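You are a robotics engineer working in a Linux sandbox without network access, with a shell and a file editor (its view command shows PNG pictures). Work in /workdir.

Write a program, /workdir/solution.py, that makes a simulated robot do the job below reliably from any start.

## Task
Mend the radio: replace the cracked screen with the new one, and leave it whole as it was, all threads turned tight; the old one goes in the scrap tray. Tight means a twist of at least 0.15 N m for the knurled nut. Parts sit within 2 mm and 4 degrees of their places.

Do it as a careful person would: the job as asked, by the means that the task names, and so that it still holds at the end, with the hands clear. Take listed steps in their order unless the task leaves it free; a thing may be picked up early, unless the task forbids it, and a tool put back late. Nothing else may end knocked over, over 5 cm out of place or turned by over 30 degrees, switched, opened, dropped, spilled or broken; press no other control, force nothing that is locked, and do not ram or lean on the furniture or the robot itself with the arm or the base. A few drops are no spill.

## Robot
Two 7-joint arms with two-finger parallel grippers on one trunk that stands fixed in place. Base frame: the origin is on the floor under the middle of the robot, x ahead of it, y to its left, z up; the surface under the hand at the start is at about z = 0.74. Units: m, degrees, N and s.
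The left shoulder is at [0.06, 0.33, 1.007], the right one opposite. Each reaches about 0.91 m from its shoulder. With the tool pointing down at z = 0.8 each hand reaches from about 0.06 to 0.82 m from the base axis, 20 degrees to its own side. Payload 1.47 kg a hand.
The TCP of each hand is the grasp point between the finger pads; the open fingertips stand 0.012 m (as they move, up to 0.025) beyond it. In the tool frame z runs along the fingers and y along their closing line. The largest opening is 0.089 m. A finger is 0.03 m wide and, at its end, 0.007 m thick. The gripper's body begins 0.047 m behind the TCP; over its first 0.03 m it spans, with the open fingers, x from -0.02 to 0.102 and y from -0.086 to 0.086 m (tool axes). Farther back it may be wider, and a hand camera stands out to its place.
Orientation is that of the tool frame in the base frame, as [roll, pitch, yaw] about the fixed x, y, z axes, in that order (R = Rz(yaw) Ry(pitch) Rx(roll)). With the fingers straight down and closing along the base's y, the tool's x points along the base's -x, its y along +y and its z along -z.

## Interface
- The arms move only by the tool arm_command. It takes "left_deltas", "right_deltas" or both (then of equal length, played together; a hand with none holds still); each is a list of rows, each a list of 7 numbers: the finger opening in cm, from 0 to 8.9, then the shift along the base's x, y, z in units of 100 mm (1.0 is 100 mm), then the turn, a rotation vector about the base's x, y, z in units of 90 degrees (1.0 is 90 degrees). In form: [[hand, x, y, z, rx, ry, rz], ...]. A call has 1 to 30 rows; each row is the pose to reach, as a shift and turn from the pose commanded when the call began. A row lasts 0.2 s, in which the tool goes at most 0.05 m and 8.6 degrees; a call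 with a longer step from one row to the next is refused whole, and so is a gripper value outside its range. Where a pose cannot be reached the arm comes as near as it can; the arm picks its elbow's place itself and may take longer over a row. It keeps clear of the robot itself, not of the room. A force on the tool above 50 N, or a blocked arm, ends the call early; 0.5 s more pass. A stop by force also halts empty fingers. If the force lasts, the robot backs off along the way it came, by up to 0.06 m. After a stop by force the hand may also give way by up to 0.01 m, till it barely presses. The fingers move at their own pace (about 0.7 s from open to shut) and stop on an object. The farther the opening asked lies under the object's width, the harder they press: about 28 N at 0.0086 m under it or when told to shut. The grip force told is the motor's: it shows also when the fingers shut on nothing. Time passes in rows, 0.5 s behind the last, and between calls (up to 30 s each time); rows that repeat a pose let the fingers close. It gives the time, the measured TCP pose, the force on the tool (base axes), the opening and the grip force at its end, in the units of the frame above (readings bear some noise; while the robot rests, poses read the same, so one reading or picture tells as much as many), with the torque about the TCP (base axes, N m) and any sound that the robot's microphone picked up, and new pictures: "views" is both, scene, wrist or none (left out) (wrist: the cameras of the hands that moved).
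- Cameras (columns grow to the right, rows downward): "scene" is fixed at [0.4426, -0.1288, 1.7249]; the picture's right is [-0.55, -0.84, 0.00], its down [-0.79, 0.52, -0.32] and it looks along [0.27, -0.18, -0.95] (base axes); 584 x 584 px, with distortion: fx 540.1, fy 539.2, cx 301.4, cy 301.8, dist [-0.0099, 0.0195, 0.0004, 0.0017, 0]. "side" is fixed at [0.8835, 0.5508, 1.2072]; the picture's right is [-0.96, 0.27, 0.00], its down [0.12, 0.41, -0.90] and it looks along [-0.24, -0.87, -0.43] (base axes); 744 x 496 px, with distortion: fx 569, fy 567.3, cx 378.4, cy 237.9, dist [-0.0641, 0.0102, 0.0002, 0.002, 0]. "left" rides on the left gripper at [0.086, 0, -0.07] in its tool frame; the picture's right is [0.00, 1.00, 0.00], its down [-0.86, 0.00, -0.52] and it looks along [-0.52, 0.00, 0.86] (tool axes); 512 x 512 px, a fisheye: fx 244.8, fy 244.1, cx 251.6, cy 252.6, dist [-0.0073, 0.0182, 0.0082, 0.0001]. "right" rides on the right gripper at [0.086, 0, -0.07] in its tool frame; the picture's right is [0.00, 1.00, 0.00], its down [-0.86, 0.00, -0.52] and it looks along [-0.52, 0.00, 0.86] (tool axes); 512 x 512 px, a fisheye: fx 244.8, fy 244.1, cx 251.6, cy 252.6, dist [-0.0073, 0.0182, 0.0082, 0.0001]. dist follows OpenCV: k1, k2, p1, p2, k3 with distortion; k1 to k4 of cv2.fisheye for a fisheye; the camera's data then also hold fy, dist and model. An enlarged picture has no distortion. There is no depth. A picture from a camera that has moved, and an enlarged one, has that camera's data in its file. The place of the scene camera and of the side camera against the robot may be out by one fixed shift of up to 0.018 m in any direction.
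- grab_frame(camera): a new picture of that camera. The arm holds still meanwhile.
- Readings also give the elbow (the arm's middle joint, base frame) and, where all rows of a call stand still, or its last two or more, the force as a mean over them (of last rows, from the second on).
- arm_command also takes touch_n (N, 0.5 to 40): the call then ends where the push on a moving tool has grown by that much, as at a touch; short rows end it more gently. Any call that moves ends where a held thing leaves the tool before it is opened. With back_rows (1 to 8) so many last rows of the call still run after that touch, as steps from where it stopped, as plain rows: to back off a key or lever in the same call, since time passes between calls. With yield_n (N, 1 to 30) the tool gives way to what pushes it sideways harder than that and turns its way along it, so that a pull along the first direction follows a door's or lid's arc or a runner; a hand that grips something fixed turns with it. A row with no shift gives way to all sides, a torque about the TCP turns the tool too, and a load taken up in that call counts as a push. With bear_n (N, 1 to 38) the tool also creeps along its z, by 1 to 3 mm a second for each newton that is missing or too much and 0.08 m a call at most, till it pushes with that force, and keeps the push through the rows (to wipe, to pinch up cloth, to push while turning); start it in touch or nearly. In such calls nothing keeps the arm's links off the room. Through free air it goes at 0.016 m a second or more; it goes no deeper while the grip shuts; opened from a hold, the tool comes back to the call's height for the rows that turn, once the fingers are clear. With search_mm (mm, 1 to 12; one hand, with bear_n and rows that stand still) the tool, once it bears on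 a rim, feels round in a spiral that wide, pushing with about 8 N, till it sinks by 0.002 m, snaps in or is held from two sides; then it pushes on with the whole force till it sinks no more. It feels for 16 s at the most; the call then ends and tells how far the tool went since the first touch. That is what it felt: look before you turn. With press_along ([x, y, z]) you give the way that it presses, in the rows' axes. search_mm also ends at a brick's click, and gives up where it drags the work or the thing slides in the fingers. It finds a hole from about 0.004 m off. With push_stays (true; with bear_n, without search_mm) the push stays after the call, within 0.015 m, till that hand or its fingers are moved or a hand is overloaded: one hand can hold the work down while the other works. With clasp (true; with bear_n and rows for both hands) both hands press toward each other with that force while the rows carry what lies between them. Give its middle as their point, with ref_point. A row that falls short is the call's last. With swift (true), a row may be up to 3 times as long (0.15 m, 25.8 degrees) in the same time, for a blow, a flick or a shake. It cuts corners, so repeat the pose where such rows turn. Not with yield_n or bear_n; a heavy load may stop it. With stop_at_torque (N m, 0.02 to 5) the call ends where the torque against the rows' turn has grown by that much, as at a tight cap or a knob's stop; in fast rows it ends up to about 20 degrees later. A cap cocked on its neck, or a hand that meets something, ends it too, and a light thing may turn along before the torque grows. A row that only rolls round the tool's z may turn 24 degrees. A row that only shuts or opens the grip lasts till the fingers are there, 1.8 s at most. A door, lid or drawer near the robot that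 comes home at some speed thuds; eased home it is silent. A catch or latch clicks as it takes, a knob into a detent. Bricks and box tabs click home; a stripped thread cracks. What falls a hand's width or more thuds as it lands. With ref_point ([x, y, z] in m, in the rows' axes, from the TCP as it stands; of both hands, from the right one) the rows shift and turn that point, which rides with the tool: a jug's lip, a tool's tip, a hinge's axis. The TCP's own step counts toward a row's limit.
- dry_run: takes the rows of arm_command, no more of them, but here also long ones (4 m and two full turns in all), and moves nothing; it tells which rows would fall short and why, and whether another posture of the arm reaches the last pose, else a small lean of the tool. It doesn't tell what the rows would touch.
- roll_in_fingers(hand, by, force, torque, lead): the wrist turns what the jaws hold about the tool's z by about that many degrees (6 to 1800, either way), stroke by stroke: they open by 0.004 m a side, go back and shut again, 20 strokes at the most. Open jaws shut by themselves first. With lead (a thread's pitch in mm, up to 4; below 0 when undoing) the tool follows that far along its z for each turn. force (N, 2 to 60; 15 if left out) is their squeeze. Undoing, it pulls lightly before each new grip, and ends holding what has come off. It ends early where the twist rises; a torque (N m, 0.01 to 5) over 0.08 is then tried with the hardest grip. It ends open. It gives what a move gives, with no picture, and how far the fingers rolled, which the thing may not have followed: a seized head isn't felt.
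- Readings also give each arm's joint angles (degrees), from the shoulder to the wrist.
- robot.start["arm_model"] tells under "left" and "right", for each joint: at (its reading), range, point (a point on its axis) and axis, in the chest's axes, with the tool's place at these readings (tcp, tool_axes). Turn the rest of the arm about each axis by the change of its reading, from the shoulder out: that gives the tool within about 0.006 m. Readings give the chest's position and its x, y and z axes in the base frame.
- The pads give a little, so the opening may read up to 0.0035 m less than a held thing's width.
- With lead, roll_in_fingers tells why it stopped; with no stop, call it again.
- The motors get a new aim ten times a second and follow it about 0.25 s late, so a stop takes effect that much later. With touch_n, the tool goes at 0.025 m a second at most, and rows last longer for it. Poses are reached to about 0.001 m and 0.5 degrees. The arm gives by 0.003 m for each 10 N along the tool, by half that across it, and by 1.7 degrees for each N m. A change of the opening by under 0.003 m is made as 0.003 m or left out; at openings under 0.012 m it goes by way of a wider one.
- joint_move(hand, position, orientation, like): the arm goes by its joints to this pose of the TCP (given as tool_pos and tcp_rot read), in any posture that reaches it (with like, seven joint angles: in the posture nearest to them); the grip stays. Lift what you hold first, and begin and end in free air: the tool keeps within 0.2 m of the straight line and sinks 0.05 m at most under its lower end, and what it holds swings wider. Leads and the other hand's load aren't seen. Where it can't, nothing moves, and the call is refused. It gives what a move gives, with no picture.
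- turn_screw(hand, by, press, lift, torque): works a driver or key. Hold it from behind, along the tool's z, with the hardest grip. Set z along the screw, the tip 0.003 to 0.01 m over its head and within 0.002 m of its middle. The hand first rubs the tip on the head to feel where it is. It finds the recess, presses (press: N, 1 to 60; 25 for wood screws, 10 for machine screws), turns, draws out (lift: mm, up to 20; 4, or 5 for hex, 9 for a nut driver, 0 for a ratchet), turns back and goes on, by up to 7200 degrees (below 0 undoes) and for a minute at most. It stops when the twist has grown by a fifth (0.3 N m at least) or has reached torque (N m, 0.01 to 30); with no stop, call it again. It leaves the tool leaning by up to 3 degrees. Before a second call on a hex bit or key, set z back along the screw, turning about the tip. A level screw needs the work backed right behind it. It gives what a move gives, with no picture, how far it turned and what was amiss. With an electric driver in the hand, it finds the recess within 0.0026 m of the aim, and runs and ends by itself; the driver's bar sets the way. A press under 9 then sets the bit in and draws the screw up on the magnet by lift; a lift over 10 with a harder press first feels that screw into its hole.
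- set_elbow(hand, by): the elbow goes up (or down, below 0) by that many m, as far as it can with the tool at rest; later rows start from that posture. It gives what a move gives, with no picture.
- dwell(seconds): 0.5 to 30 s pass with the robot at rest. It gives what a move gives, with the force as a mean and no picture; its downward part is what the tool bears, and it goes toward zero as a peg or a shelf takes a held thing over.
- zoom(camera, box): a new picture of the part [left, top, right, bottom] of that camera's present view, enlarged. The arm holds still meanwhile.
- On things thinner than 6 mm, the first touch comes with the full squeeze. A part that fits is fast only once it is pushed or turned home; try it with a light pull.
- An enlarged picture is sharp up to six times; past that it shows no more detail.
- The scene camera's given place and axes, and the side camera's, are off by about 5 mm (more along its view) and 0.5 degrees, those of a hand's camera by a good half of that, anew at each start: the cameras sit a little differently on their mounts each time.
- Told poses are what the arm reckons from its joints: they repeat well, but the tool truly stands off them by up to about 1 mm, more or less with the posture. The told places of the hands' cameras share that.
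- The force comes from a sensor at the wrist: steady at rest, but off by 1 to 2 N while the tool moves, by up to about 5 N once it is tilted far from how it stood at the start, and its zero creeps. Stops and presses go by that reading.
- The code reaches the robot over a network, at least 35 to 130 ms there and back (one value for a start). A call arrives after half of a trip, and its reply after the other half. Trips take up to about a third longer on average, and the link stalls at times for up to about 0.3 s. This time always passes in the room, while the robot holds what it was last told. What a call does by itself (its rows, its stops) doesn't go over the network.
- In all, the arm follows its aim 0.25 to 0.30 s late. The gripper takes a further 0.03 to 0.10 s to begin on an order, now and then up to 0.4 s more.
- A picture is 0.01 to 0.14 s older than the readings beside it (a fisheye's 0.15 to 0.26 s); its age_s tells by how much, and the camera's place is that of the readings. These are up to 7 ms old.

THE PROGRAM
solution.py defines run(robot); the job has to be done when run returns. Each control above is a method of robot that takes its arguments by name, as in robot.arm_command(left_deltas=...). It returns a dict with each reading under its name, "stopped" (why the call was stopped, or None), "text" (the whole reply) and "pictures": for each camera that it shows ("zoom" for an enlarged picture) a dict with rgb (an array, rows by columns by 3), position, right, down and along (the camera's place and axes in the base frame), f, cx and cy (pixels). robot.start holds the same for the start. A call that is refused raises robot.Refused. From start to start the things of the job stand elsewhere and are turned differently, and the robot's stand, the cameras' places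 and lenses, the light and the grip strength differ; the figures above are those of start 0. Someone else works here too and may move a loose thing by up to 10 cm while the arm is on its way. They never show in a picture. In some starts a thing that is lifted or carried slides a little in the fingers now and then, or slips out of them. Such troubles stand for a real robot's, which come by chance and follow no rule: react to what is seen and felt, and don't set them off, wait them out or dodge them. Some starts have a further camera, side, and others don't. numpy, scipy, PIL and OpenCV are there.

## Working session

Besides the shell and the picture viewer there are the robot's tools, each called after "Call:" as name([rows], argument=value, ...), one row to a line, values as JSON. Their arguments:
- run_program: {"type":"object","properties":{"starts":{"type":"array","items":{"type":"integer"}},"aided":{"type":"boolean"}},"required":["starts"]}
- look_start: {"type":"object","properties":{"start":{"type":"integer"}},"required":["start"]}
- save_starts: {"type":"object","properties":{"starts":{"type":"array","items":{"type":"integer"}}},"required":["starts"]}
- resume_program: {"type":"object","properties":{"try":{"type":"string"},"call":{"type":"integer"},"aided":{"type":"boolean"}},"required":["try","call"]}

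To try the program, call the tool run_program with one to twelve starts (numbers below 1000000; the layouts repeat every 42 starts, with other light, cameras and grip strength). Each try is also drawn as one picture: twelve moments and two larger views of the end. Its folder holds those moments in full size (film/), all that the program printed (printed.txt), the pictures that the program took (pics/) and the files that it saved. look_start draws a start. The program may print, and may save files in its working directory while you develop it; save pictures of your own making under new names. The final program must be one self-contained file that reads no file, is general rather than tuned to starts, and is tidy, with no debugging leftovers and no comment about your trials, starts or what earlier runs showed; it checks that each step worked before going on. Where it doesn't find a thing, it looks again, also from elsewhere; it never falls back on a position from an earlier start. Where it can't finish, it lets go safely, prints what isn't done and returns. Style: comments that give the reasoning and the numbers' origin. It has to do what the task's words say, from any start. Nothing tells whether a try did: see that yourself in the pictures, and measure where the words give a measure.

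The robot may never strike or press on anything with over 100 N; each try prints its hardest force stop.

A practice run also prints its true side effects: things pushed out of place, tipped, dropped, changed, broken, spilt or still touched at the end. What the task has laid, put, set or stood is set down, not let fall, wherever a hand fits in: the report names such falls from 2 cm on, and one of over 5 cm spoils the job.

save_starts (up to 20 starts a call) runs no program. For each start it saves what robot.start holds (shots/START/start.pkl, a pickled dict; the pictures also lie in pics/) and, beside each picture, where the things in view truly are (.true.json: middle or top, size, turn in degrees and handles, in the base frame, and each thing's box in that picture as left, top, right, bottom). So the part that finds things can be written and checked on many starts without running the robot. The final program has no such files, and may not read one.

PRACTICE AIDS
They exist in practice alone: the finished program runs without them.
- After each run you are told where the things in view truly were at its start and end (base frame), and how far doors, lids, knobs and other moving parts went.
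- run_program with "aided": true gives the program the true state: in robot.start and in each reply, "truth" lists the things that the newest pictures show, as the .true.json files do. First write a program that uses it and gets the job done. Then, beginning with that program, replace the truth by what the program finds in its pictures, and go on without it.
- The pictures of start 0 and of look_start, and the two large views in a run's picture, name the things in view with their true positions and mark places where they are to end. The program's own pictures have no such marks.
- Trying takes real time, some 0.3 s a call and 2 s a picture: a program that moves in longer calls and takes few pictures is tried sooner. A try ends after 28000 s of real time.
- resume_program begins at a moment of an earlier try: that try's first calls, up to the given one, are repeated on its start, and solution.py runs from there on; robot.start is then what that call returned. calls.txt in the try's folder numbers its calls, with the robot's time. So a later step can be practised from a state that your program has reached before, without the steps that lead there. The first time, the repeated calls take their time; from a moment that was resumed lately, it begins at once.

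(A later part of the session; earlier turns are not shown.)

Call:
run_program(starts=[248,249,250,251,252,253,254,255,256,257,258,259])

```text
start 248: the program ran to its end; ended at 744 s after 481 calls; force stops 0; side effects: none; picture: runs/067_start248/film.png
truly, at the start (base frame, m): radio body middle [0.661, -0.196, 0.773], turned -115.0 degrees; new screen middle [0.688, 0.038, 0.749], turned 73.0 degrees; screen frame middle [0.601, -0.168, 0.775], turned -115.0 degrees; face plate middle [0.643, -0.188, 0.783], turned -115.0 degrees; knurled nut middle [0.625, -0.108, 0.789], turned -115.0 degrees; knurled nut middle [0.57, -0.224, 0.789], turned -115.0 degrees; cracked screen middle [0.601, -0.168, 0.77], turned -115.0 degrees; scrap top [0.52, 0.041, 0.744], turned -81.0 degrees; scrap tray middle [0.52, 0.041, 0.752], turned -81.0 degrees
truly, at the end (base frame, m): radio body middle [0.66, -0.194, 0.773], turned -116.0 degrees; new screen middle [0.601, -0.166, 0.77], turned 64.0 degrees; screen frame middle [0.601, -0.166, 0.775], turned -116.0 degrees; face plate middle [0.642, -0.186, 0.783], turned -116.0 degrees; knurled nut middle [0.625, -0.106, 0.789], turned -35.0 degrees; knurled nut middle [0.569, -0.221, 0.789], turned -58.0 degrees; cracked screen middle [0.519, 0.041, 0.753], turned -141.0 degrees; scrap top [0.52, 0.041, 0.744], turned -81.0 degrees
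done: find the radio
done: find the scrap tray and the new screen
done: unscrew the left nut
done: unscrew the right nut
done: take out the face plate
done: take out the screen frame
done: put the cracked screen in the scrap tray
done: fit the new screen
done: fit the screen frame
done: fit the face plate
done: screw the left nut on tight
done: screw the right nut on tight
done: see that the cracked screen still lies in the tray
the radio is mended

start 249: the program ran to its end; ended at 727 s after 478 calls; force stops 0; side effects: none; picture: runs/067_start249/film.png
truly, at the start (base frame, m): radio body middle [0.553, -0.28, 0.773], turned -110.0 degrees; new screen middle [0.546, -0.032, 0.749], turned -164.0 degrees; screen frame middle [0.491, -0.258, 0.775], turned -110.0 degrees; face plate middle [0.535, -0.273, 0.783], turned -110.0 degrees; knurled nut middle [0.51, -0.196, 0.789], turned -110.0 degrees; knurled nut middle [0.466, -0.316, 0.789], turned -110.0 degrees; cracked screen middle [0.491, -0.258, 0.77], turned -110.0 degrees; scrap top [0.707, -0.084, 0.744], turned -163.0 degrees
truly, at the end (base frame, m): radio body middle [0.552, -0.28, 0.773], turned -110.0 degrees; new screen middle [0.491, -0.258, 0.77], turned -110.0 degrees; screen frame middle [0.491, -0.258, 0.775], turned -109.0 degrees; face plate middle [0.534, -0.274, 0.783], turned -109.0 degrees; knurled nut middle [0.508, -0.197, 0.789], turned -57.0 degrees; knurled nut middle [0.465, -0.317, 0.789], turned -86.0 degrees; cracked screen middle [0.707, -0.084, 0.753], turned -159.0 degrees; scrap top [0.707, -0.084, 0.744], turned -163.0 degrees
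done: find the radio
done: find the scrap tray and the new screen
done: unscrew the left nut
done: unscrew the right nut
done: take out the face plate
done: take out the screen frame
done: put the cracked screen in the scrap tray
done: fit the new screen
done: fit the screen frame
done: fit the face plate
done: screw the left nut on tight
done: screw the right nut on tight
done: see that the cracked screen still lies in the tray
the radio is mended

start 250: the program ran to its end; ended at 724 s after 464 calls; force stops 0; side effects: none; picture: runs/067_start250/film.png
truly, at the start (base frame, m): radio body middle [0.54, -0.24, 0.773], turned -87.0 degrees; new screen middle [0.503, 0.08, 0.749], turned 103.0 degrees; screen frame middle [0.475, -0.243, 0.775], turned -87.0 degrees; face plate middle [0.52, -0.241, 0.783], turned -87.0 degrees; knurled nut middle [0.467, -0.18, 0.789], turned -87.0 degrees; knurled nut middle [0.474, -0.308, 0.789], turned -87.0 degrees; cracked screen middle [0.475, -0.243, 0.77], turned -87.0 degrees; scrap top [0.722, -0.144, 0.744], turned 89.0 degrees; scrap tray middle [0.722, -0.144, 0.752], turned 89.0 degrees
truly, at the end (base frame, m): radio body middle [0.538, -0.239, 0.773], turned -87.0 degrees; new screen middle [0.473, -0.242, 0.77], turned 93.0 degrees; screen frame middle [0.474, -0.242, 0.775], turned -87.0 degrees; face plate middle [0.519, -0.24, 0.783], turned -87.0 degrees; knurled nut middle [0.466, -0.178, 0.789], turned -48.0 degrees; knurled nut middle [0.472, -0.306, 0.789], turned -22.0 degrees; cracked screen middle [0.721, -0.144, 0.753], turned -164.0 degrees; scrap top [0.722, -0.144, 0.744], turned 89.0 degrees
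done: find the radio
done: find the scrap tray and the new screen
done: unscrew the left nut
done: unscrew the right nut
done: take out the face plate
done: take out the screen frame
done: put the cracked screen in the scrap tray
done: fit the new screen
done: fit the screen frame
done: fit the face plate
done: screw the left nut on tight
done: screw the right nut on tight
done: see that the cracked screen still lies in the tray
the radio is mended

start 251: the program ran to its end; ended at 716 s after 466 calls; force stops 0; side effects: none; picture: runs/067_start251/film.png
truly, at the start (base frame, m): radio body middle [0.637, -0.16, 0.773], turned -73.0 degrees; new screen middle [0.447, -0.174, 0.749], turned 116.0 degrees; screen frame middle [0.574, -0.18, 0.775], turned -73.0 degrees; face plate middle [0.618, -0.166, 0.783], turned -73.0 degrees; knurled nut middle [0.552, -0.12, 0.789], turned -73.0 degrees; knurled nut middle [0.589, -0.242, 0.789], turned -73.0 degrees; cracked screen middle [0.574, -0.18, 0.77], turned -73.0 degrees; scrap top [0.503, 0.167, 0.744], turned -57.0 degrees; scrap tray middle [0.503, 0.167, 0.752], turned -57.0 degrees
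truly, at the end (base frame, m): radio body middle [0.636, -0.161, 0.773], turned -74.0 degrees; new screen middle [0.574, -0.179, 0.77], turned 106.0 degrees; screen frame middle [0.574, -0.179, 0.775], turned -74.0 degrees; face plate middle [0.618, -0.167, 0.783], turned -74.0 degrees; knurled nut middle [0.551, -0.119, 0.789], turned -12.0 degrees; knurled nut middle [0.587, -0.242, 0.789], turned -3.0 degrees; cracked screen middle [0.503, 0.166, 0.753], turned 48.0 degrees; scrap top [0.503, 0.167, 0.744], turned -57.0 degrees
done: find the radio
done: find the scrap tray and the new screen
done: unscrew the left nut
done: unscrew the right nut
done: take out the face plate
done: take out the screen frame
done: put the cracked screen in the scrap tray
done: fit the new screen
done: fit the screen frame
done: fit the face plate
done: screw the left nut on tight
done: screw the right nut on tight
done: see that the cracked screen still lies in the tray
the radio is mended

start 252: the program ran to its end; ended at 875 s after 512 calls; force stops 0; side effects: none; picture: runs/067_start252/film.png
truly, at the start (base frame, m): radio body middle [0.633, -0.318, 0.773], turned -63.0 degrees; new screen middle [0.694, -0.12, 0.749], turned -157.0 degrees; screen frame middle [0.574, -0.348, 0.775], turned -63.0 degrees; face plate middle [0.615, -0.327, 0.783], turned -63.0 degrees; knurled nut middle [0.541, -0.293, 0.789], turned -63.0 degrees; knurled nut middle [0.6, -0.407, 0.789], turned -63.0 degrees; cracked screen middle [0.574, -0.348, 0.77], turned -63.0 degrees; scrap top [0.789, 0.009, 0.744], turned -90.0 degrees
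truly, at the end (base frame, m): radio body middle [0.632, -0.318, 0.773], turned -63.0 degrees; new screen middle [0.573, -0.348, 0.77], turned 117.0 degrees; screen frame middle [0.573, -0.348, 0.775], turned -63.0 degrees; face plate middle [0.614, -0.327, 0.783], turned -63.0 degrees; knurled nut middle [0.54, -0.293, 0.789], turned -7.0 degrees; knurled nut middle [0.599, -0.407, 0.789], turned 1.0 degrees; cracked screen middle [0.791, 0.009, 0.753], turned -24.0 degrees; scrap top [0.789, 0.009, 0.744], turned -90.0 degrees
done: find the radio
done: find the scrap tray and the new screen
done: unscrew the left nut
done: unscrew the right nut
done: take out the face plate
done: take out the screen frame
put the cracked screen in the scrap tray: the cracked screen slipped out of the fingers
done: put the cracked screen in the scrap tray
done: fit the new screen
done: fit the screen frame
done: fit the face plate
done: screw the left nut on tight
done: screw the right nut on tight
done: see that the cracked screen still lies in the tray
the radio is mended

start 253: the program ran to its end; ended at 719 s after 465 calls; force stops 0; side effects: none; picture: runs/067_start253/film.png
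truly, at the start (base frame, m): radio body middle [0.54, -0.367, 0.773], turned -54.0 degrees; new screen middle [0.466, -0.015, 0.749], turned -12.0 degrees; screen frame middle [0.487, -0.406, 0.775], turned -54.0 degrees; face plate middle [0.524, -0.379, 0.783], turned -54.0 degrees; knurled nut middle [0.446, -0.357, 0.789], turned -54.0 degrees; knurled nut middle [0.522, -0.46, 0.789], turned -54.0 degrees; cracked screen middle [0.487, -0.406, 0.77], turned -54.0 degrees; scrap top [0.637, -0.13, 0.744], turned 110.0 degrees; scrap tray middle [0.637, -0.13, 0.752], turned 110.0 degrees
truly, at the end (base frame, m): radio body middle [0.54, -0.369, 0.773], turned -53.0 degrees; new screen middle [0.488, -0.408, 0.77], turned -53.0 degrees; screen frame middle [0.488, -0.408, 0.775], turned -53.0 degrees; face plate middle [0.525, -0.381, 0.783], turned -53.0 degrees; knurled nut middle [0.446, -0.36, 0.789], turned -17.0 degrees; knurled nut middle [0.523, -0.462, 0.789], turned 15.0 degrees; cracked screen middle [0.635, -0.13, 0.753], turned 19.0 degrees; scrap top [0.637, -0.13, 0.744], turned 110.0 degrees
done: find the radio
done: find the scrap tray and the new screen
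done: unscrew the left nut
done: unscrew the right nut
done: take out the face plate
done: take out the screen frame
done: put the cracked screen in the scrap tray
done: fit the new screen
done: fit the screen frame
done: fit the face plate
done: screw the left nut on tight
done: screw the right nut on tight
done: see that the cracked screen still lies in the tray
the radio is mended

start 254: the program ran to its end; ended at 722 s after 472 calls; force stops 0; side effects: none; picture: runs/067_start254/film.png
truly, at the start (base frame, m): radio body middle [0.469, -0.371, 0.773], turned -117.0 degrees; new screen middle [0.563, -0.141, 0.749], turned -129.0 degrees; screen frame middle [0.411, -0.341, 0.775], turned -117.0 degrees; face plate middle [0.452, -0.362, 0.783], turned -117.0 degrees; knurled nut middle [0.436, -0.282, 0.789], turned -117.0 degrees; knurled nut middle [0.378, -0.396, 0.789], turned -117.0 degrees; cracked screen middle [0.411, -0.341, 0.77], turned -117.0 degrees; scrap top [0.714, -0.029, 0.744], turned -57.0 degrees; scrap tray middle [0.714, -0.029, 0.752], turned -57.0 degrees
truly, at the end (base frame, m): radio body middle [0.468, -0.37, 0.773], turned -117.0 degrees; new screen middle [0.41, -0.34, 0.77], turned -117.0 degrees; screen frame middle [0.41, -0.34, 0.775], turned -117.0 degrees; face plate middle [0.451, -0.361, 0.783], turned -117.0 degrees; knurled nut middle [0.435, -0.281, 0.789], turned -62.0 degrees; knurled nut middle [0.377, -0.395, 0.789], turned -75.0 degrees; cracked screen middle [0.713, -0.03, 0.753], turned -156.0 degrees; scrap top [0.714, -0.029, 0.744], turned -57.0 degrees
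done: find the radio
done: find the scrap tray and the new screen
done: unscrew the left nut
done: unscrew the right nut
done: take out the face plate
done: take out the screen frame
done: put the cracked screen in the scrap tray
done: fit the new screen
done: fit the screen frame
done: fit the face plate
done: screw the left nut on tight
done: screw the right nut on tight
done: see that the cracked screen still lies in the tray
the radio is mended

start 255: the program ran to its end; ended at 783 s after 490 calls; force stops 0; side effects: none; picture: runs/067_start255/film.png
truly, at the start (base frame, m): radio body middle [0.774, -0.238, 0.773], turned -65.0 degrees; new screen middle [0.48, -0.112, 0.749], turned 43.0 degrees; screen frame middle [0.715, -0.267, 0.775], turned -65.0 degrees; face plate middle [0.756, -0.247, 0.783], turned -65.0 degrees; knurled nut middle [0.684, -0.21, 0.789], turned -65.0 degrees; knurled nut middle [0.738, -0.326, 0.789], turned -65.0 degrees; cracked screen middle [0.715, -0.267, 0.77], turned -65.0 degrees; scrap top [0.811, 0.064, 0.744], turned -134.0 degrees
truly, at the end (base frame, m): radio body middle [0.771, -0.238, 0.773], turned -67.0 degrees; new screen middle [0.711, -0.264, 0.77], turned 113.0 degrees; screen frame middle [0.711, -0.264, 0.775], turned -67.0 degrees; face plate middle [0.753, -0.246, 0.783], turned -67.0 degrees; knurled nut middle [0.682, -0.207, 0.789], turned 9.0 degrees; knurled nut middle [0.732, -0.324, 0.789], turned -1.0 degrees; cracked screen middle [0.812, 0.064, 0.753], turned -20.0 degrees; scrap top [0.811, 0.064, 0.744], turned -134.0 degrees
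done: find the radio
done: find the scrap tray and the new screen
done: unscrew the left nut
done: unscrew the right nut
done: take out the face plate
done: take out the screen frame
done: put the cracked screen in the scrap tray
done: fit the new screen
done: fit the screen frame
done: fit the face plate
done: screw the left nut on tight
done: screw the right nut on tight
done: see that the cracked screen still lies in the tray
the radio is mended

start 256: the program ran to its end; ended at 778 s after 504 calls; force stops 0; side effects: none; picture: runs/067_start256/film.png
truly, at the start (base frame, m): radio body middle [0.632, -0.178, 0.773], turned -140.0 degrees; new screen middle [0.577, 0.003, 0.749], turned 131.0 degrees; screen frame middle [0.59, -0.128, 0.775], turned -140.0 degrees; face plate middle [0.619, -0.163, 0.783], turned -140.0 degrees; knurled nut middle [0.636, -0.084, 0.789], turned -140.0 degrees; knurled nut middle [0.538, -0.166, 0.789], turned -140.0 degrees; cracked screen middle [0.59, -0.128, 0.77], turned -140.0 degrees; scrap top [0.711, 0.052, 0.744], turned -70.0 degrees; scrap tray middle [0.711, 0.052, 0.752], turned -70.0 degrees
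truly, at the end (base frame, m): radio body middle [0.631, -0.178, 0.773], turned -141.0 degrees; new screen middle [0.59, -0.126, 0.77], turned -141.0 degrees; screen frame middle [0.59, -0.126, 0.775], turned -141.0 degrees; face plate middle [0.619, -0.162, 0.783], turned -141.0 degrees; knurled nut middle [0.636, -0.083, 0.789], turned -62.0 degrees; knurled nut middle [0.537, -0.164, 0.789], turned -96.0 degrees; cracked screen middle [0.71, 0.052, 0.753], turned 156.0 degrees; scrap top [0.711, 0.052, 0.744], turned -70.0 degrees
done: find the radio
done: find the scrap tray and the new screen
done: unscrew the left nut
done: unscrew the right nut
done: take out the face plate
done: take out the screen frame
done: put the cracked screen in the scrap tray
done: fit the new screen
done: fit the screen frame
done: fit the face plate
done: screw the left nut on tight
screw the right nut on tight: the right nut slipped out of the fingers
done: screw the right nut on tight
done: see that the cracked screen still lies in the tray
the radio is mended

start 257: the program ran to its end; ended at 730 s after 475 calls; force stops 0; side effects: none; picture: runs/067_start257/film.png
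truly, at the start (base frame, m): radio body middle [0.639, -0.284, 0.773], turned -120.0 degrees; new screen middle [0.535, -0.084, 0.749], turned 163.0 degrees; screen frame middle [0.583, -0.25, 0.775], turned -120.0 degrees; face plate middle [0.622, -0.274, 0.783], turned -120.0 degrees; knurled nut middle [0.612, -0.193, 0.789], turned -120.0 degrees; knurled nut middle [0.547, -0.304, 0.789], turned -120.0 degrees; cracked screen middle [0.583, -0.25, 0.77], turned -120.0 degrees; scrap top [0.449, 0.06, 0.744], turned 39.0 degrees; scrap tray middle [0.449, 0.06, 0.752], turned 39.0 degrees
truly, at the end (base frame, m): radio body middle [0.639, -0.283, 0.773], turned -121.0 degrees; new screen middle [0.583, -0.249, 0.77], turned -120.0 degrees; screen frame middle [0.583, -0.249, 0.775], turned -120.0 degrees; face plate middle [0.623, -0.273, 0.783], turned -121.0 degrees; knurled nut middle [0.612, -0.192, 0.789], turned -42.0 degrees; knurled nut middle [0.547, -0.303, 0.789], turned -61.0 degrees; cracked screen middle [0.449, 0.06, 0.753], turned -135.0 degrees; scrap top [0.449, 0.06, 0.744], turned 39.0 degrees
done: find the radio
done: find the scrap tray and the new screen
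done: unscrew the left nut
done: unscrew the right nut
done: take out the face plate
done: take out the screen frame
done: put the cracked screen in the scrap tray
done: fit the new screen
fit the screen frame: the fingers did not shut on the screen frame
done: fit the screen frame
done: fit the face plate
done: screw the left nut on tight
done: screw the right nut on tight
done: see that the cracked screen still lies in the tray
the radio is mended

start 258: the program ran to its end; ended at 778 s after 502 calls; force stops 0; side effects: none; picture: runs/067_start258/film.png
truly, at the start (base frame, m): radio body middle [0.585, -0.184, 0.773], turned -123.0 degrees; new screen middle [0.581, -0.008, 0.749], turned 145.0 degrees; screen frame middle [0.53, -0.148, 0.775], turned -123.0 degrees; face plate middle [0.569, -0.173, 0.783], turned -123.0 degrees; knurled nut middle [0.561, -0.092, 0.789], turned -123.0 degrees; knurled nut middle [0.492, -0.2, 0.789], turned -123.0 degrees; cracked screen middle [0.53, -0.148, 0.77], turned -123.0 degrees; scrap top [0.643, 0.157, 0.744], turned -72.0 degrees; scrap tray middle [0.643, 0.157, 0.752], turned -72.0 degrees
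truly, at the end (base frame, m): radio body middle [0.584, -0.182, 0.773], turned -124.0 degrees; new screen middle [0.53, -0.145, 0.77], turned 56.0 degrees; screen frame middle [0.53, -0.145, 0.775], turned -123.0 degrees; face plate middle [0.568, -0.17, 0.783], turned -123.0 degrees; knurled nut middle [0.561, -0.09, 0.789], turned -60.0 degrees; knurled nut middle [0.49, -0.196, 0.789], turned -80.0 degrees; cracked screen middle [0.642, 0.158, 0.753], turned 164.0 degrees; scrap top [0.643, 0.157, 0.744], turned -72.0 degrees
done: find the radio
done: find the scrap tray and the new screen
done: unscrew the left nut
done: unscrew the right nut
done: take out the face plate
done: take out the screen frame
done: put the cracked screen in the scrap tray
done: fit the new screen
done: fit the screen frame
fit the face plate: the face plate slipped out of the fingers
done: fit the face plate
done: screw the left nut on tight
done: screw the right nut on tight
done: see that the cracked screen still lies in the tray
the radio is mended

start 259: the program ran to its end; ended at 785 s after 489 calls; force stops 0; side effects: none; picture: runs/067_start259/film.png
truly, at the start (base frame, m): radio body middle [0.547, -0.168, 0.773], turned -159.0 degrees; new screen middle [0.4, 0.102, 0.749], turned 95.0 degrees; screen frame middle [0.524, -0.107, 0.775], turned -159.0 degrees; face plate middle [0.541, -0.15, 0.783], turned -159.0 degrees; knurled nut middle [0.583, -0.081, 0.789], turned -159.0 degrees; knurled nut middle [0.463, -0.126, 0.789], turned -159.0 degrees; cracked screen middle [0.524, -0.107, 0.77], turned -159.0 degrees; scrap top [0.674, 0.13, 0.744], turned 136.0 degrees; scrap tray middle [0.674, 0.13, 0.752], turned 136.0 degrees
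truly, at the end (base frame, m): radio body middle [0.546, -0.168, 0.773], turned -159.0 degrees; new screen middle [0.523, -0.106, 0.77], turned 21.0 degrees; screen frame middle [0.523, -0.106, 0.775], turned -159.0 degrees; face plate middle [0.539, -0.15, 0.783], turned -159.0 degrees; knurled nut middle [0.581, -0.08, 0.789], turned -107.0 degrees; knurled nut middle [0.461, -0.125, 0.789], turned -105.0 degrees; cracked screen middle [0.673, 0.129, 0.753], turned 162.0 degrees; scrap top [0.674, 0.13, 0.744], turned 136.0 degrees
done: find the radio
done: find the scrap tray and the new screen
done: unscrew the left nut
done: unscrew the right nut
done: take out the face plate
done: take out the screen frame
done: put the cracked screen in the scrap tray
done: fit the new screen
fit the screen frame: something is in the way of the fingers at the screen frame
done: fit the screen frame
done: fit the face plate
done: screw the left nut on tight
done: screw the right nut on tight
done: see that the cracked screen still lies in the tray
the radio is mended
```

```bash
cd /workdir && cat > dev/ends.py <<'E'
import sys,glob,cv2,numpy as np
ims=[]
for d in sorted(glob.glob(f'runs/{sys.argv[1]}_*')):
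    im=cv2.imread(sorted(glob.glob(d+'/film/*.png'))[-1])[:,120:520].copy()
    cv2.putText(im,d.split('start')[1],(5,390),0,0.8,(0,255,255),2); ims.append(im)
while len(ims)%4: ims.append(ims[0]*0)
cv2.imwrite('v/m.png',np.vstack([np.hstack(ims[i:i+4]) for i in range(0,len(ims),4)]))
E
python dev/ends.py 067
```

```text
(no output)
```

View /workdir/v/m.png

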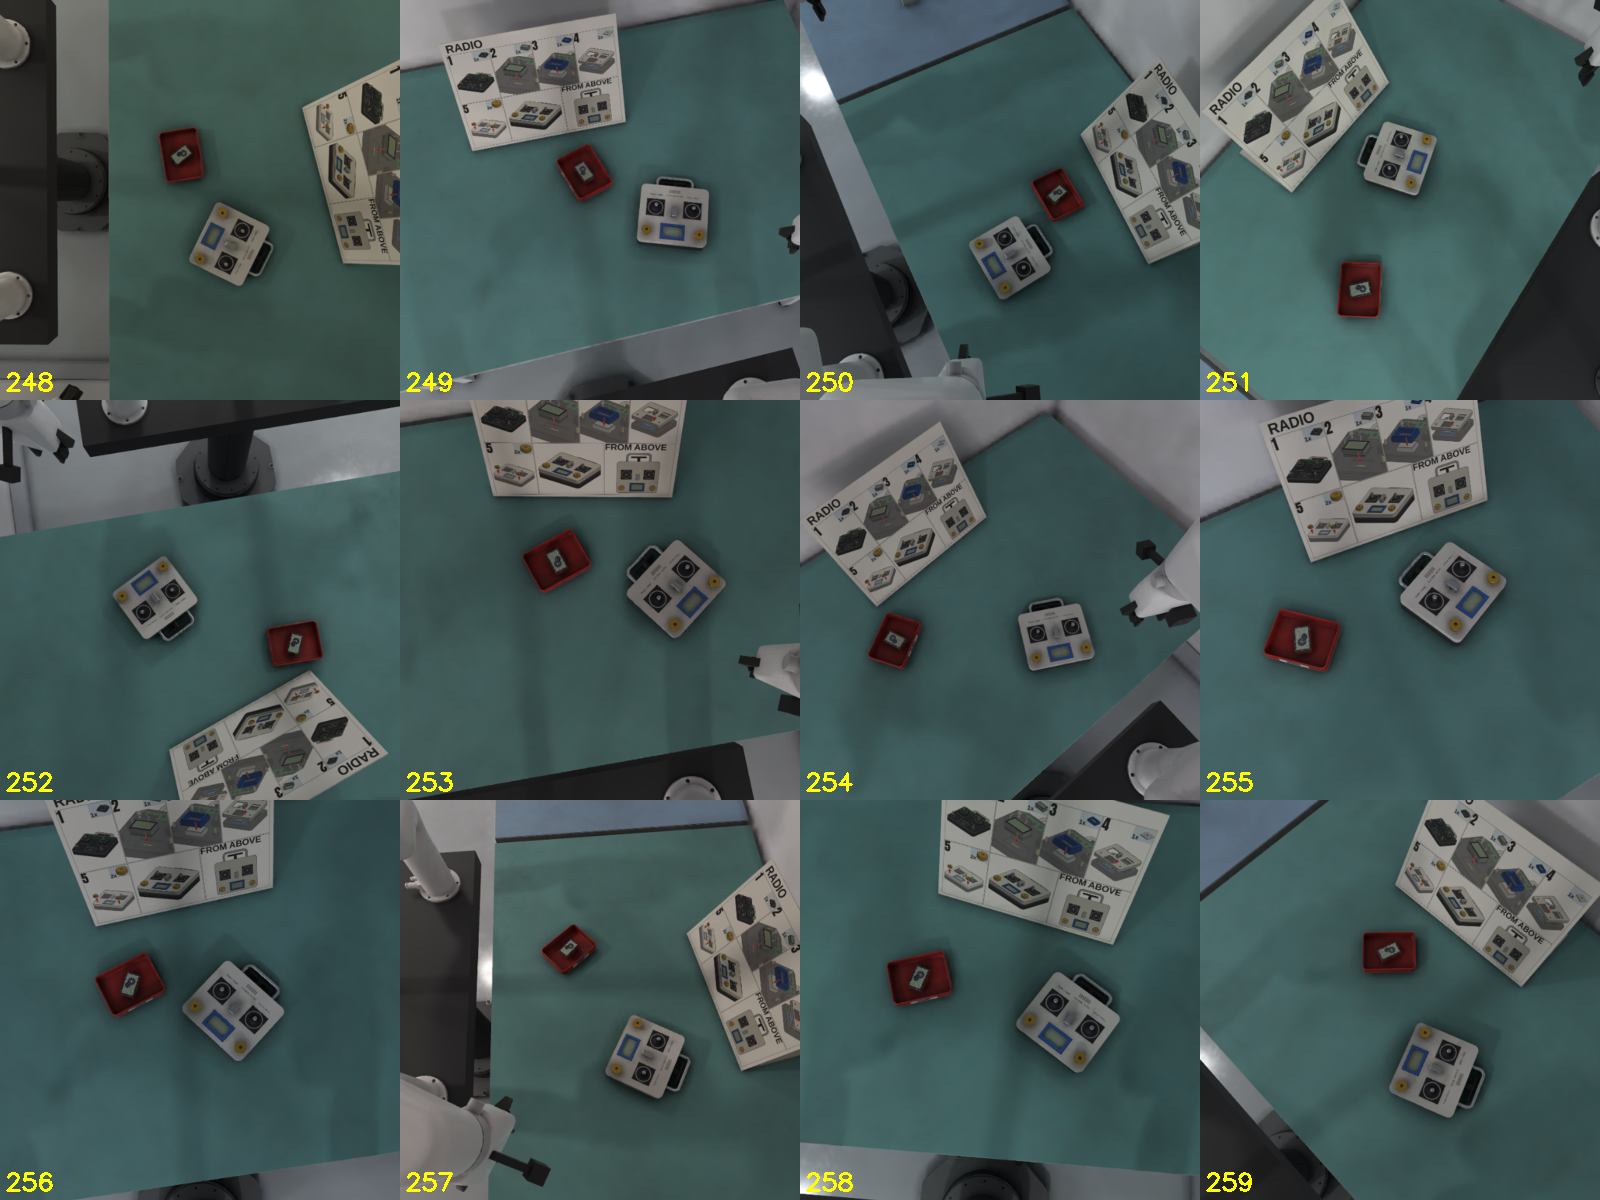

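Call:
run_program(starts=[260,261,262,263,264,265,266,267,268,269,270,271])

```text
start 260: the program ran to its end; ended at 715 s after 460 calls; force stops 0; side effects: none; picture: runs/068_start260/film.png
truly, at the start (base frame, m): radio body middle [0.574, -0.186, 0.773], turned -75.0 degrees; new screen middle [0.652, -0.031, 0.749], turned 117.0 degrees; screen frame middle [0.511, -0.203, 0.775], turned -75.0 degrees; face plate middle [0.555, -0.191, 0.783], turned -75.0 degrees; knurled nut middle [0.49, -0.143, 0.789], turned -75.0 degrees; knurled nut middle [0.524, -0.266, 0.789], turned -75.0 degrees; cracked screen middle [0.511, -0.203, 0.77], turned -75.0 degrees; scrap top [0.351, -0.004, 0.744], turned -132.0 degrees; scrap tray middle [0.351, -0.004, 0.752], turned -132.0 degrees; leaflet middle [0.855, -0.193, 0.873], turned -83.0 degrees
truly, at the end (base frame, m): radio body middle [0.57, -0.189, 0.773], turned -75.0 degrees; new screen middle [0.507, -0.206, 0.77], turned 105.0 degrees; screen frame middle [0.507, -0.207, 0.775], turned -75.0 degrees; face plate middle [0.551, -0.195, 0.783], turned -75.0 degrees; knurled nut middle [0.486, -0.146, 0.789], turned -19.0 degrees; knurled nut middle [0.52, -0.269, 0.789], turned -16.0 degrees; cracked screen middle [0.35, -0.004, 0.753], turned -132.0 degrees; scrap top [0.351, -0.004, 0.744], turned -132.0 degrees
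done: find the radio
done: find the scrap tray and the new screen
done: unscrew the left nut
done: unscrew the right nut
done: take out the face plate
done: take out the screen frame
done: put the cracked screen in the scrap tray
done: fit the new screen
done: fit the screen frame
done: fit the face plate
done: screw the left nut on tight
done: screw the right nut on tight
done: see that the cracked screen still lies in the tray
the radio is mended

start 261: the program ran to its end; ended at 818 s after 498 calls; force stops 0; side effects: none; picture: runs/068_start261/film.png
truly, at the start (base frame, m): radio body middle [0.709, -0.266, 0.773], turned -50.0 degrees; new screen middle [0.586, -0.062, 0.749], turned 20.0 degrees; screen frame middle [0.658, -0.308, 0.775], turned -50.0 degrees; face plate middle [0.694, -0.279, 0.783], turned -50.0 degrees; knurled nut middle [0.614, -0.262, 0.789], turned -50.0 degrees; knurled nut middle [0.696, -0.36, 0.789], turned -50.0 degrees; cracked screen middle [0.658, -0.308, 0.77], turned -50.0 degrees; scrap top [0.741, 0.158, 0.744], turned -61.0 degrees; scrap tray middle [0.741, 0.158, 0.752], turned -61.0 degrees
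truly, at the end (base frame, m): radio body middle [0.708, -0.268, 0.773], turned -51.0 degrees; new screen middle [0.658, -0.309, 0.77], turned -51.0 degrees; screen frame middle [0.658, -0.309, 0.775], turned -51.0 degrees; face plate middle [0.693, -0.28, 0.783], turned -51.0 degrees; knurled nut middle [0.614, -0.262, 0.789], turned -15.0 degrees; knurled nut middle [0.694, -0.361, 0.789], turned -30.0 degrees; cracked screen middle [0.741, 0.158, 0.753], turned -14.0 degrees; scrap top [0.741, 0.158, 0.744], turned -61.0 degrees
done: find the radio
done: find the scrap tray and the new screen
done: unscrew the left nut
unscrew the right nut: the right nut slipped out of the fingers
done: unscrew the right nut
done: take out the face plate
done: take out the screen frame
done: put the cracked screen in the scrap tray
done: fit the new screen
done: fit the screen frame
done: fit the face plate
screw the left nut on tight: the left nut slipped out of the fingers
done: screw the left nut on tight
done: screw the right nut on tight
done: see that the cracked screen still lies in the tray
the radio is mended

start 262: the program ran to its end; ended at 738 s after 473 calls; force stops 0; side effects: none; picture: runs/068_start262/film.png
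truly, at the start (base frame, m): radio body middle [0.67, -0.248, 0.773], turned -89.0 degrees; new screen middle [0.648, -0.016, 0.749], turned -89.0 degrees; screen frame middle [0.604, -0.249, 0.775], turned -89.0 degrees; face plate middle [0.65, -0.248, 0.783], turned -89.0 degrees; knurled nut middle [0.599, -0.185, 0.789], turned -89.0 degrees; knurled nut middle [0.601, -0.313, 0.789], turned -89.0 degrees; cracked screen middle [0.604, -0.249, 0.77], turned -89.0 degrees; scrap top [0.817, 0.002, 0.744], turned 65.0 degrees
truly, at the end (base frame, m): radio body middle [0.667, -0.249, 0.773], turned -89.0 degrees; new screen middle [0.601, -0.25, 0.77], turned -89.0 degrees; screen frame middle [0.601, -0.25, 0.775], turned -89.0 degrees; face plate middle [0.647, -0.249, 0.783], turned -89.0 degrees; knurled nut middle [0.596, -0.186, 0.789], turned -27.0 degrees; knurled nut middle [0.598, -0.314, 0.789], turned -40.0 degrees; cracked screen middle [0.818, 0.002, 0.753], turned 156.0 degrees; scrap top [0.817, 0.002, 0.744], turned 65.0 degrees
done: find the radio
done: find the scrap tray and the new screen
done: unscrew the left nut
done: unscrew the right nut
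done: take out the face plate
done: take out the screen frame
done: put the cracked screen in the scrap tray
done: fit the new screen
done: fit the screen frame
done: fit the face plate
done: screw the left nut on tight
done: screw the right nut on tight
done: see that the cracked screen still lies in the tray
the radio is mended

start 263: the program ran to its end; ended at 869 s after 535 calls; force stops 0; side effects: none; picture: runs/068_start263/film.png
truly, at the start (base frame, m): radio body middle [0.678, -0.206, 0.773], turned -138.0 degrees; new screen middle [0.773, -0.007, 0.749], turned -36.0 degrees; screen frame middle [0.634, -0.157, 0.775], turned -138.0 degrees; face plate middle [0.665, -0.192, 0.783], turned -138.0 degrees; knurled nut middle [0.679, -0.112, 0.789], turned -138.0 degrees; knurled nut middle [0.584, -0.197, 0.789], turned -138.0 degrees; cracked screen middle [0.634, -0.157, 0.77], turned -138.0 degrees; scrap top [0.717, 0.262, 0.744], turned -96.0 degrees
truly, at the end (base frame, m): radio body middle [0.676, -0.204, 0.773], turned -138.0 degrees; new screen middle [0.633, -0.155, 0.77], turned 42.0 degrees; screen frame middle [0.633, -0.155, 0.775], turned -139.0 degrees; face plate middle [0.663, -0.189, 0.783], turned -138.0 degrees; knurled nut middle [0.677, -0.109, 0.789], turned -73.0 degrees; knurled nut middle [0.582, -0.195, 0.789], turned -68.0 degrees; cracked screen middle [0.716, 0.262, 0.753], turned 174.0 degrees; scrap top [0.717, 0.262, 0.744], turned -96.0 degrees
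done: find the radio
done: find the scrap tray and the new screen
done: unscrew the left nut
done: unscrew the right nut
done: take out the face plate
done: take out the screen frame
done: put the cracked screen in the scrap tray
done: fit the new screen
done: fit the screen frame
done: fit the face plate
screw the left nut on tight: the fingers did not shut on the left nut
done: screw the left nut on tight
done: screw the right nut on tight
done: see that the cracked screen still lies in the tray
the radio is mended

start 264: the program ran to its end; ended at 696 s after 459 calls; force stops 0; side effects: none; picture: runs/068_start264/film.png
truly, at the start (base frame, m): radio body middle [0.398, -0.092, 0.773], turned -76.0 degrees; new screen middle [0.424, 0.072, 0.749], turned -177.0 degrees; screen frame middle [0.334, -0.108, 0.775], turned -76.0 degrees; face plate middle [0.378, -0.097, 0.783], turned -76.0 degrees; knurled nut middle [0.314, -0.047, 0.789], turned -76.0 degrees; knurled nut middle [0.346, -0.171, 0.789], turned -76.0 degrees; cracked screen middle [0.334, -0.108, 0.77], turned -76.0 degrees; scrap top [0.618, 0.022, 0.744], turned -98.0 degrees; scrap tray middle [0.618, 0.022, 0.752], turned -98.0 degrees
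truly, at the end (base frame, m): radio body middle [0.396, -0.091, 0.773], turned -76.0 degrees; new screen middle [0.332, -0.107, 0.77], turned 104.0 degrees; screen frame middle [0.332, -0.107, 0.775], turned -76.0 degrees; face plate middle [0.376, -0.095, 0.783], turned -76.0 degrees; knurled nut middle [0.312, -0.046, 0.789], turned -20.0 degrees; knurled nut middle [0.344, -0.17, 0.789], turned -17.0 degrees; cracked screen middle [0.617, 0.022, 0.753], turned -148.0 degrees; scrap top [0.618, 0.022, 0.744], turned -98.0 degrees
done: find the radio
done: find the scrap tray and the new screen
done: unscrew the left nut
done: unscrew the right nut
done: take out the face plate
done: take out the screen frame
done: put the cracked screen in the scrap tray
done: fit the new screen
done: fit the screen frame
done: fit the face plate
done: screw the left nut on tight
done: screw the right nut on tight
done: see that the cracked screen still lies in the tray
the radio is mended

start 265: the program ran to its end; ended at 771 s after 474 calls; force stops 0; side effects: none; picture: runs/068_start265/film.png
truly, at the start (base frame, m): radio body middle [0.672, -0.114, 0.773], turned -91.0 degrees; new screen middle [0.406, 0.133, 0.749], turned 106.0 degrees; screen frame middle [0.606, -0.113, 0.775], turned -91.0 degrees; face plate middle [0.652, -0.114, 0.783], turned -91.0 degrees; knurled nut middle [0.603, -0.049, 0.789], turned -91.0 degrees; knurled nut middle [0.601, -0.177, 0.789], turned -91.0 degrees; cracked screen middle [0.606, -0.113, 0.77], turned -91.0 degrees; scrap top [0.631, 0.126, 0.744], turned 2.0 degrees; scrap tray middle [0.631, 0.126, 0.752], turned 2.0 degrees
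truly, at the end (base frame, m): radio body middle [0.669, -0.113, 0.773], turned -91.0 degrees; new screen middle [0.603, -0.113, 0.77], turned 89.0 degrees; screen frame middle [0.604, -0.113, 0.775], turned -91.0 degrees; face plate middle [0.65, -0.113, 0.783], turned -91.0 degrees; knurled nut middle [0.6, -0.048, 0.789], turned -34.0 degrees; knurled nut middle [0.598, -0.176, 0.789], turned -25.0 degrees; cracked screen middle [0.632, 0.126, 0.753], turned 161.0 degrees; scrap top [0.631, 0.126, 0.744], turned 2.0 degrees
done: find the radio
done: find the scrap tray and the new screen
done: unscrew the left nut
done: unscrew the right nut
done: take out the face plate
done: take out the screen frame
done: put the cracked screen in the scrap tray
done: fit the new screen
done: fit the screen frame
done: fit the face plate
done: screw the left nut on tight
done: screw the right nut on tight
done: see that the cracked screen still lies in the tray
the radio is mended

start 266: the program ran to its end; ended at 734 s after 461 calls; force stops 0; side effects: none; picture: runs/068_start266/film.png
truly, at the start (base frame, m): radio body middle [0.697, -0.429, 0.773], turned -30.0 degrees; new screen middle [0.707, -0.22, 0.749], turned 11.0 degrees; screen frame middle [0.664, -0.486, 0.775], turned -30.0 degrees; face plate middle [0.687, -0.446, 0.783], turned -30.0 degrees; knurled nut middle [0.607, -0.457, 0.789], turned -30.0 degrees; knurled nut middle [0.718, -0.521, 0.789], turned -30.0 degrees; cracked screen middle [0.664, -0.486, 0.77], turned -30.0 degrees; scrap top [0.612, -0.091, 0.744], turned -16.0 degrees; scrap tray middle [0.612, -0.091, 0.752], turned -16.0 degrees
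truly, at the end (base frame, m): radio body middle [0.697, -0.43, 0.773], turned -30.0 degrees; new screen middle [0.663, -0.488, 0.77], turned -31.0 degrees; screen frame middle [0.664, -0.487, 0.775], turned -30.0 degrees; face plate middle [0.687, -0.447, 0.783], turned -30.0 degrees; knurled nut middle [0.606, -0.458, 0.789], turned 11.0 degrees; knurled nut middle [0.717, -0.523, 0.789], turned 19.0 degrees; cracked screen middle [0.612, -0.091, 0.753], turned 24.0 degrees; scrap top [0.612, -0.091, 0.744], turned -16.0 degrees
done: find the radio
done: find the scrap tray and the new screen
done: unscrew the left nut
done: unscrew the right nut
done: take out the face plate
done: take out the screen frame
done: put the cracked screen in the scrap tray
done: fit the new screen
done: fit the screen frame
done: fit the face plate
done: screw the left nut on tight
done: screw the right nut on tight
done: see that the cracked screen still lies in the tray
the radio is mended

start 267: the program ran to its end; ended at 806 s after 493 calls; force stops 0; side effects: none; picture: runs/068_start267/film.png
truly, at the start (base frame, m): radio body middle [0.67, -0.221, 0.773], turned -44.0 degrees; new screen middle [0.674, -0.013, 0.749], turned 152.0 degrees; screen frame middle [0.625, -0.268, 0.775], turned -44.0 degrees; face plate middle [0.657, -0.235, 0.783], turned -44.0 degrees; knurled nut middle [0.576, -0.227, 0.789], turned -44.0 degrees; knurled nut middle [0.668, -0.315, 0.789], turned -44.0 degrees; cracked screen middle [0.625, -0.268, 0.77], turned -44.0 degrees; scrap top [0.86, 0.164, 0.744], turned -133.0 degrees
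truly, at the end (base frame, m): radio body middle [0.669, -0.222, 0.773], turned -44.0 degrees; new screen middle [0.624, -0.269, 0.77], turned 136.0 degrees; screen frame middle [0.623, -0.268, 0.775], turned -44.0 degrees; face plate middle [0.655, -0.236, 0.783], turned -44.0 degrees; knurled nut middle [0.575, -0.227, 0.789], turned 5.0 degrees; knurled nut middle [0.666, -0.316, 0.789], turned 20.0 degrees; cracked screen middle [0.86, 0.164, 0.753], turned -12.0 degrees; scrap top [0.86, 0.164, 0.744], turned -133.0 degrees
done: find the radio
done: find the scrap tray and the new screen
done: unscrew the left nut
done: unscrew the right nut
done: take out the face plate
done: take out the screen frame
done: put the cracked screen in the scrap tray
done: fit the new screen
done: fit the screen frame
fit the face plate: the fingers did not shut on the face plate
done: fit the face plate
done: screw the left nut on tight
done: screw the right nut on tight
done: see that the cracked screen still lies in the tray
the radio is mended

start 268: the program ran to its end; ended at 817 s after 500 calls; force stops 0; side effects: none; picture: runs/068_start268/film.png
truly, at the start (base frame, m): radio body middle [0.675, -0.175, 0.773], turned -53.0 degrees; new screen middle [0.452, -0.23, 0.749], turned -19.0 degrees; screen frame middle [0.623, -0.214, 0.775], turned -53.0 degrees; face plate middle [0.659, -0.187, 0.783], turned -53.0 degrees; knurled nut middle [0.581, -0.166, 0.789], turned -53.0 degrees; knurled nut middle [0.658, -0.268, 0.789], turned -53.0 degrees; cracked screen middle [0.623, -0.214, 0.77], turned -53.0 degrees; scrap top [0.5, 0.107, 0.744], turned 174.0 degrees; scrap tray middle [0.5, 0.107, 0.752], turned 174.0 degrees
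truly, at the end (base frame, m): radio body middle [0.675, -0.175, 0.773], turned -53.0 degrees; new screen middle [0.622, -0.215, 0.77], turned -53.0 degrees; screen frame middle [0.622, -0.214, 0.775], turned -53.0 degrees; face plate middle [0.659, -0.187, 0.783], turned -53.0 degrees; knurled nut middle [0.581, -0.165, 0.789], turned 1.0 degrees; knurled nut middle [0.657, -0.268, 0.789], turned 13.0 degrees; cracked screen middle [0.5, 0.107, 0.753], turned 45.0 degrees; scrap top [0.5, 0.107, 0.744], turned 174.0 degrees
done: find the radio
done: find the scrap tray and the new screen
done: unscrew the left nut
done: unscrew the right nut
done: take out the face plate
done: take out the screen frame
done: put the cracked screen in the scrap tray
fit the new screen: the fingers did not shut on the new screen
done: fit the new screen
done: fit the screen frame
done: fit the face plate
done: screw the left nut on tight
done: screw the right nut on tight
done: see that the cracked screen still lies in the tray
the radio is mended

start 269: the program ran to its end; ended at 753 s after 480 calls; force stops 0; side effects: none; picture: runs/068_start269/film.png
truly, at the start (base frame, m): radio body middle [0.51, -0.165, 0.773], turned -84.0 degrees; new screen middle [0.677, -0.177, 0.749], turned 171.0 degrees; screen frame middle [0.445, -0.173, 0.775], turned -84.0 degrees; face plate middle [0.491, -0.167, 0.783], turned -84.0 degrees; knurled nut middle [0.434, -0.11, 0.789], turned -84.0 degrees; knurled nut middle [0.448, -0.237, 0.789], turned -84.0 degrees; cracked screen middle [0.445, -0.173, 0.77], turned -84.0 degrees; scrap top [0.612, 0.133, 0.744], turned -125.0 degrees; scrap tray middle [0.612, 0.133, 0.752], turned -125.0 degrees
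truly, at the end (base frame, m): radio body middle [0.509, -0.165, 0.773], turned -84.0 degrees; new screen middle [0.444, -0.172, 0.77], turned 96.0 degrees; screen frame middle [0.443, -0.172, 0.775], turned -84.0 degrees; face plate middle [0.49, -0.167, 0.783], turned -84.0 degrees; knurled nut middle [0.433, -0.109, 0.789], turned -63.0 degrees; knurled nut middle [0.446, -0.236, 0.789], turned -30.0 degrees; cracked screen middle [0.611, 0.133, 0.753], turned 160.0 degrees; scrap top [0.612, 0.133, 0.744], turned -125.0 degrees
done: find the radio
done: find the scrap tray and the new screen
done: unscrew the left nut
done: unscrew the right nut
done: take out the face plate
done: take out the screen frame
done: put the cracked screen in the scrap tray
done: fit the new screen
done: fit the screen frame
done: fit the face plate
done: screw the left nut on tight
done: screw the right nut on tight
done: see that the cracked screen still lies in the tray
the radio is mended

start 270: the program ran to its end; ended at 826 s after 515 calls; force stops 0; side effects: none; picture: runs/068_start270/film.png
truly, at the start (base frame, m): radio body middle [0.768, -0.245, 0.773], turned -96.0 degrees; new screen middle [0.564, -0.001, 0.749], turned 128.0 degrees; screen frame middle [0.703, -0.238, 0.775], turned -96.0 degrees; face plate middle [0.749, -0.243, 0.783], turned -96.0 degrees; knurled nut middle [0.706, -0.174, 0.789], turned -96.0 degrees; knurled nut middle [0.692, -0.301, 0.789], turned -96.0 degrees; cracked screen middle [0.703, -0.238, 0.77], turned -96.0 degrees; scrap top [0.779, 0.001, 0.744], turned -69.0 degrees
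truly, at the end (base frame, m): radio body middle [0.768, -0.245, 0.773], turned -96.0 degrees; new screen middle [0.703, -0.239, 0.77], turned 84.0 degrees; screen frame middle [0.703, -0.239, 0.775], turned -96.0 degrees; face plate middle [0.749, -0.244, 0.783], turned -96.0 degrees; knurled nut middle [0.705, -0.175, 0.789], turned -41.0 degrees; knurled nut middle [0.692, -0.302, 0.789], turned -31.0 degrees; cracked screen middle [0.78, 0.001, 0.753], turned 156.0 degrees; scrap top [0.779, 0.001, 0.744], turned -69.0 degrees
done: find the radio
done: find the scrap tray and the new screen
done: unscrew the left nut
done: unscrew the right nut
take out the face plate: the face plate slipped out of the fingers
done: take out the face plate
done: take out the screen frame
done: put the cracked screen in the scrap tray
done: fit the new screen
done: fit the screen frame
done: fit the face plate
done: screw the left nut on tight
screw the right nut on tight: the right nut slipped out of the fingers
done: screw the right nut on tight
done: see that the cracked screen still lies in the tray
the radio is mended

start 271: the program ran to its end; ended at 721 s after 456 calls; force stops 0; side effects: none; picture: runs/068_start271/film.png
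truly, at the start (base frame, m): radio body middle [0.656, -0.178, 0.773], turned -20.0 degrees; new screen middle [0.489, -0.252, 0.749], turned -123.0 degrees; screen frame middle [0.634, -0.24, 0.775], turned -20.0 degrees; face plate middle [0.649, -0.196, 0.783], turned -20.0 degrees; knurled nut middle [0.572, -0.222, 0.789], turned -20.0 degrees; knurled nut middle [0.693, -0.265, 0.789], turned -20.0 degrees; cracked screen middle [0.634, -0.24, 0.77], turned -20.0 degrees; scrap top [0.561, 0.049, 0.744], turned -121.0 degrees; scrap tray middle [0.561, 0.049, 0.752], turned -121.0 degrees
truly, at the end (base frame, m): radio body middle [0.656, -0.179, 0.773], turned -22.0 degrees; new screen middle [0.632, -0.24, 0.77], turned 158.0 degrees; screen frame middle [0.632, -0.24, 0.775], turned -22.0 degrees; face plate middle [0.649, -0.197, 0.783], turned -22.0 degrees; knurled nut middle [0.571, -0.22, 0.789], turned 40.0 degrees; knurled nut middle [0.69, -0.267, 0.789], turned 44.0 degrees; cracked screen middle [0.561, 0.049, 0.753], turned 38.0 degrees; scrap top [0.561, 0.049, 0.744], turned -121.0 degrees
done: find the radio
done: find the scrap tray and the new screen
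done: unscrew the left nut
done: unscrew the right nut
done: take out the face plate
done: take out the screen frame
done: put the cracked screen in the scrap tray
done: fit the new screen
done: fit the screen frame
done: fit the face plate
done: screw the left nut on tight
done: screw the right nut on tight
done: see that the cracked screen still lies in the tray
the radio is mended
```

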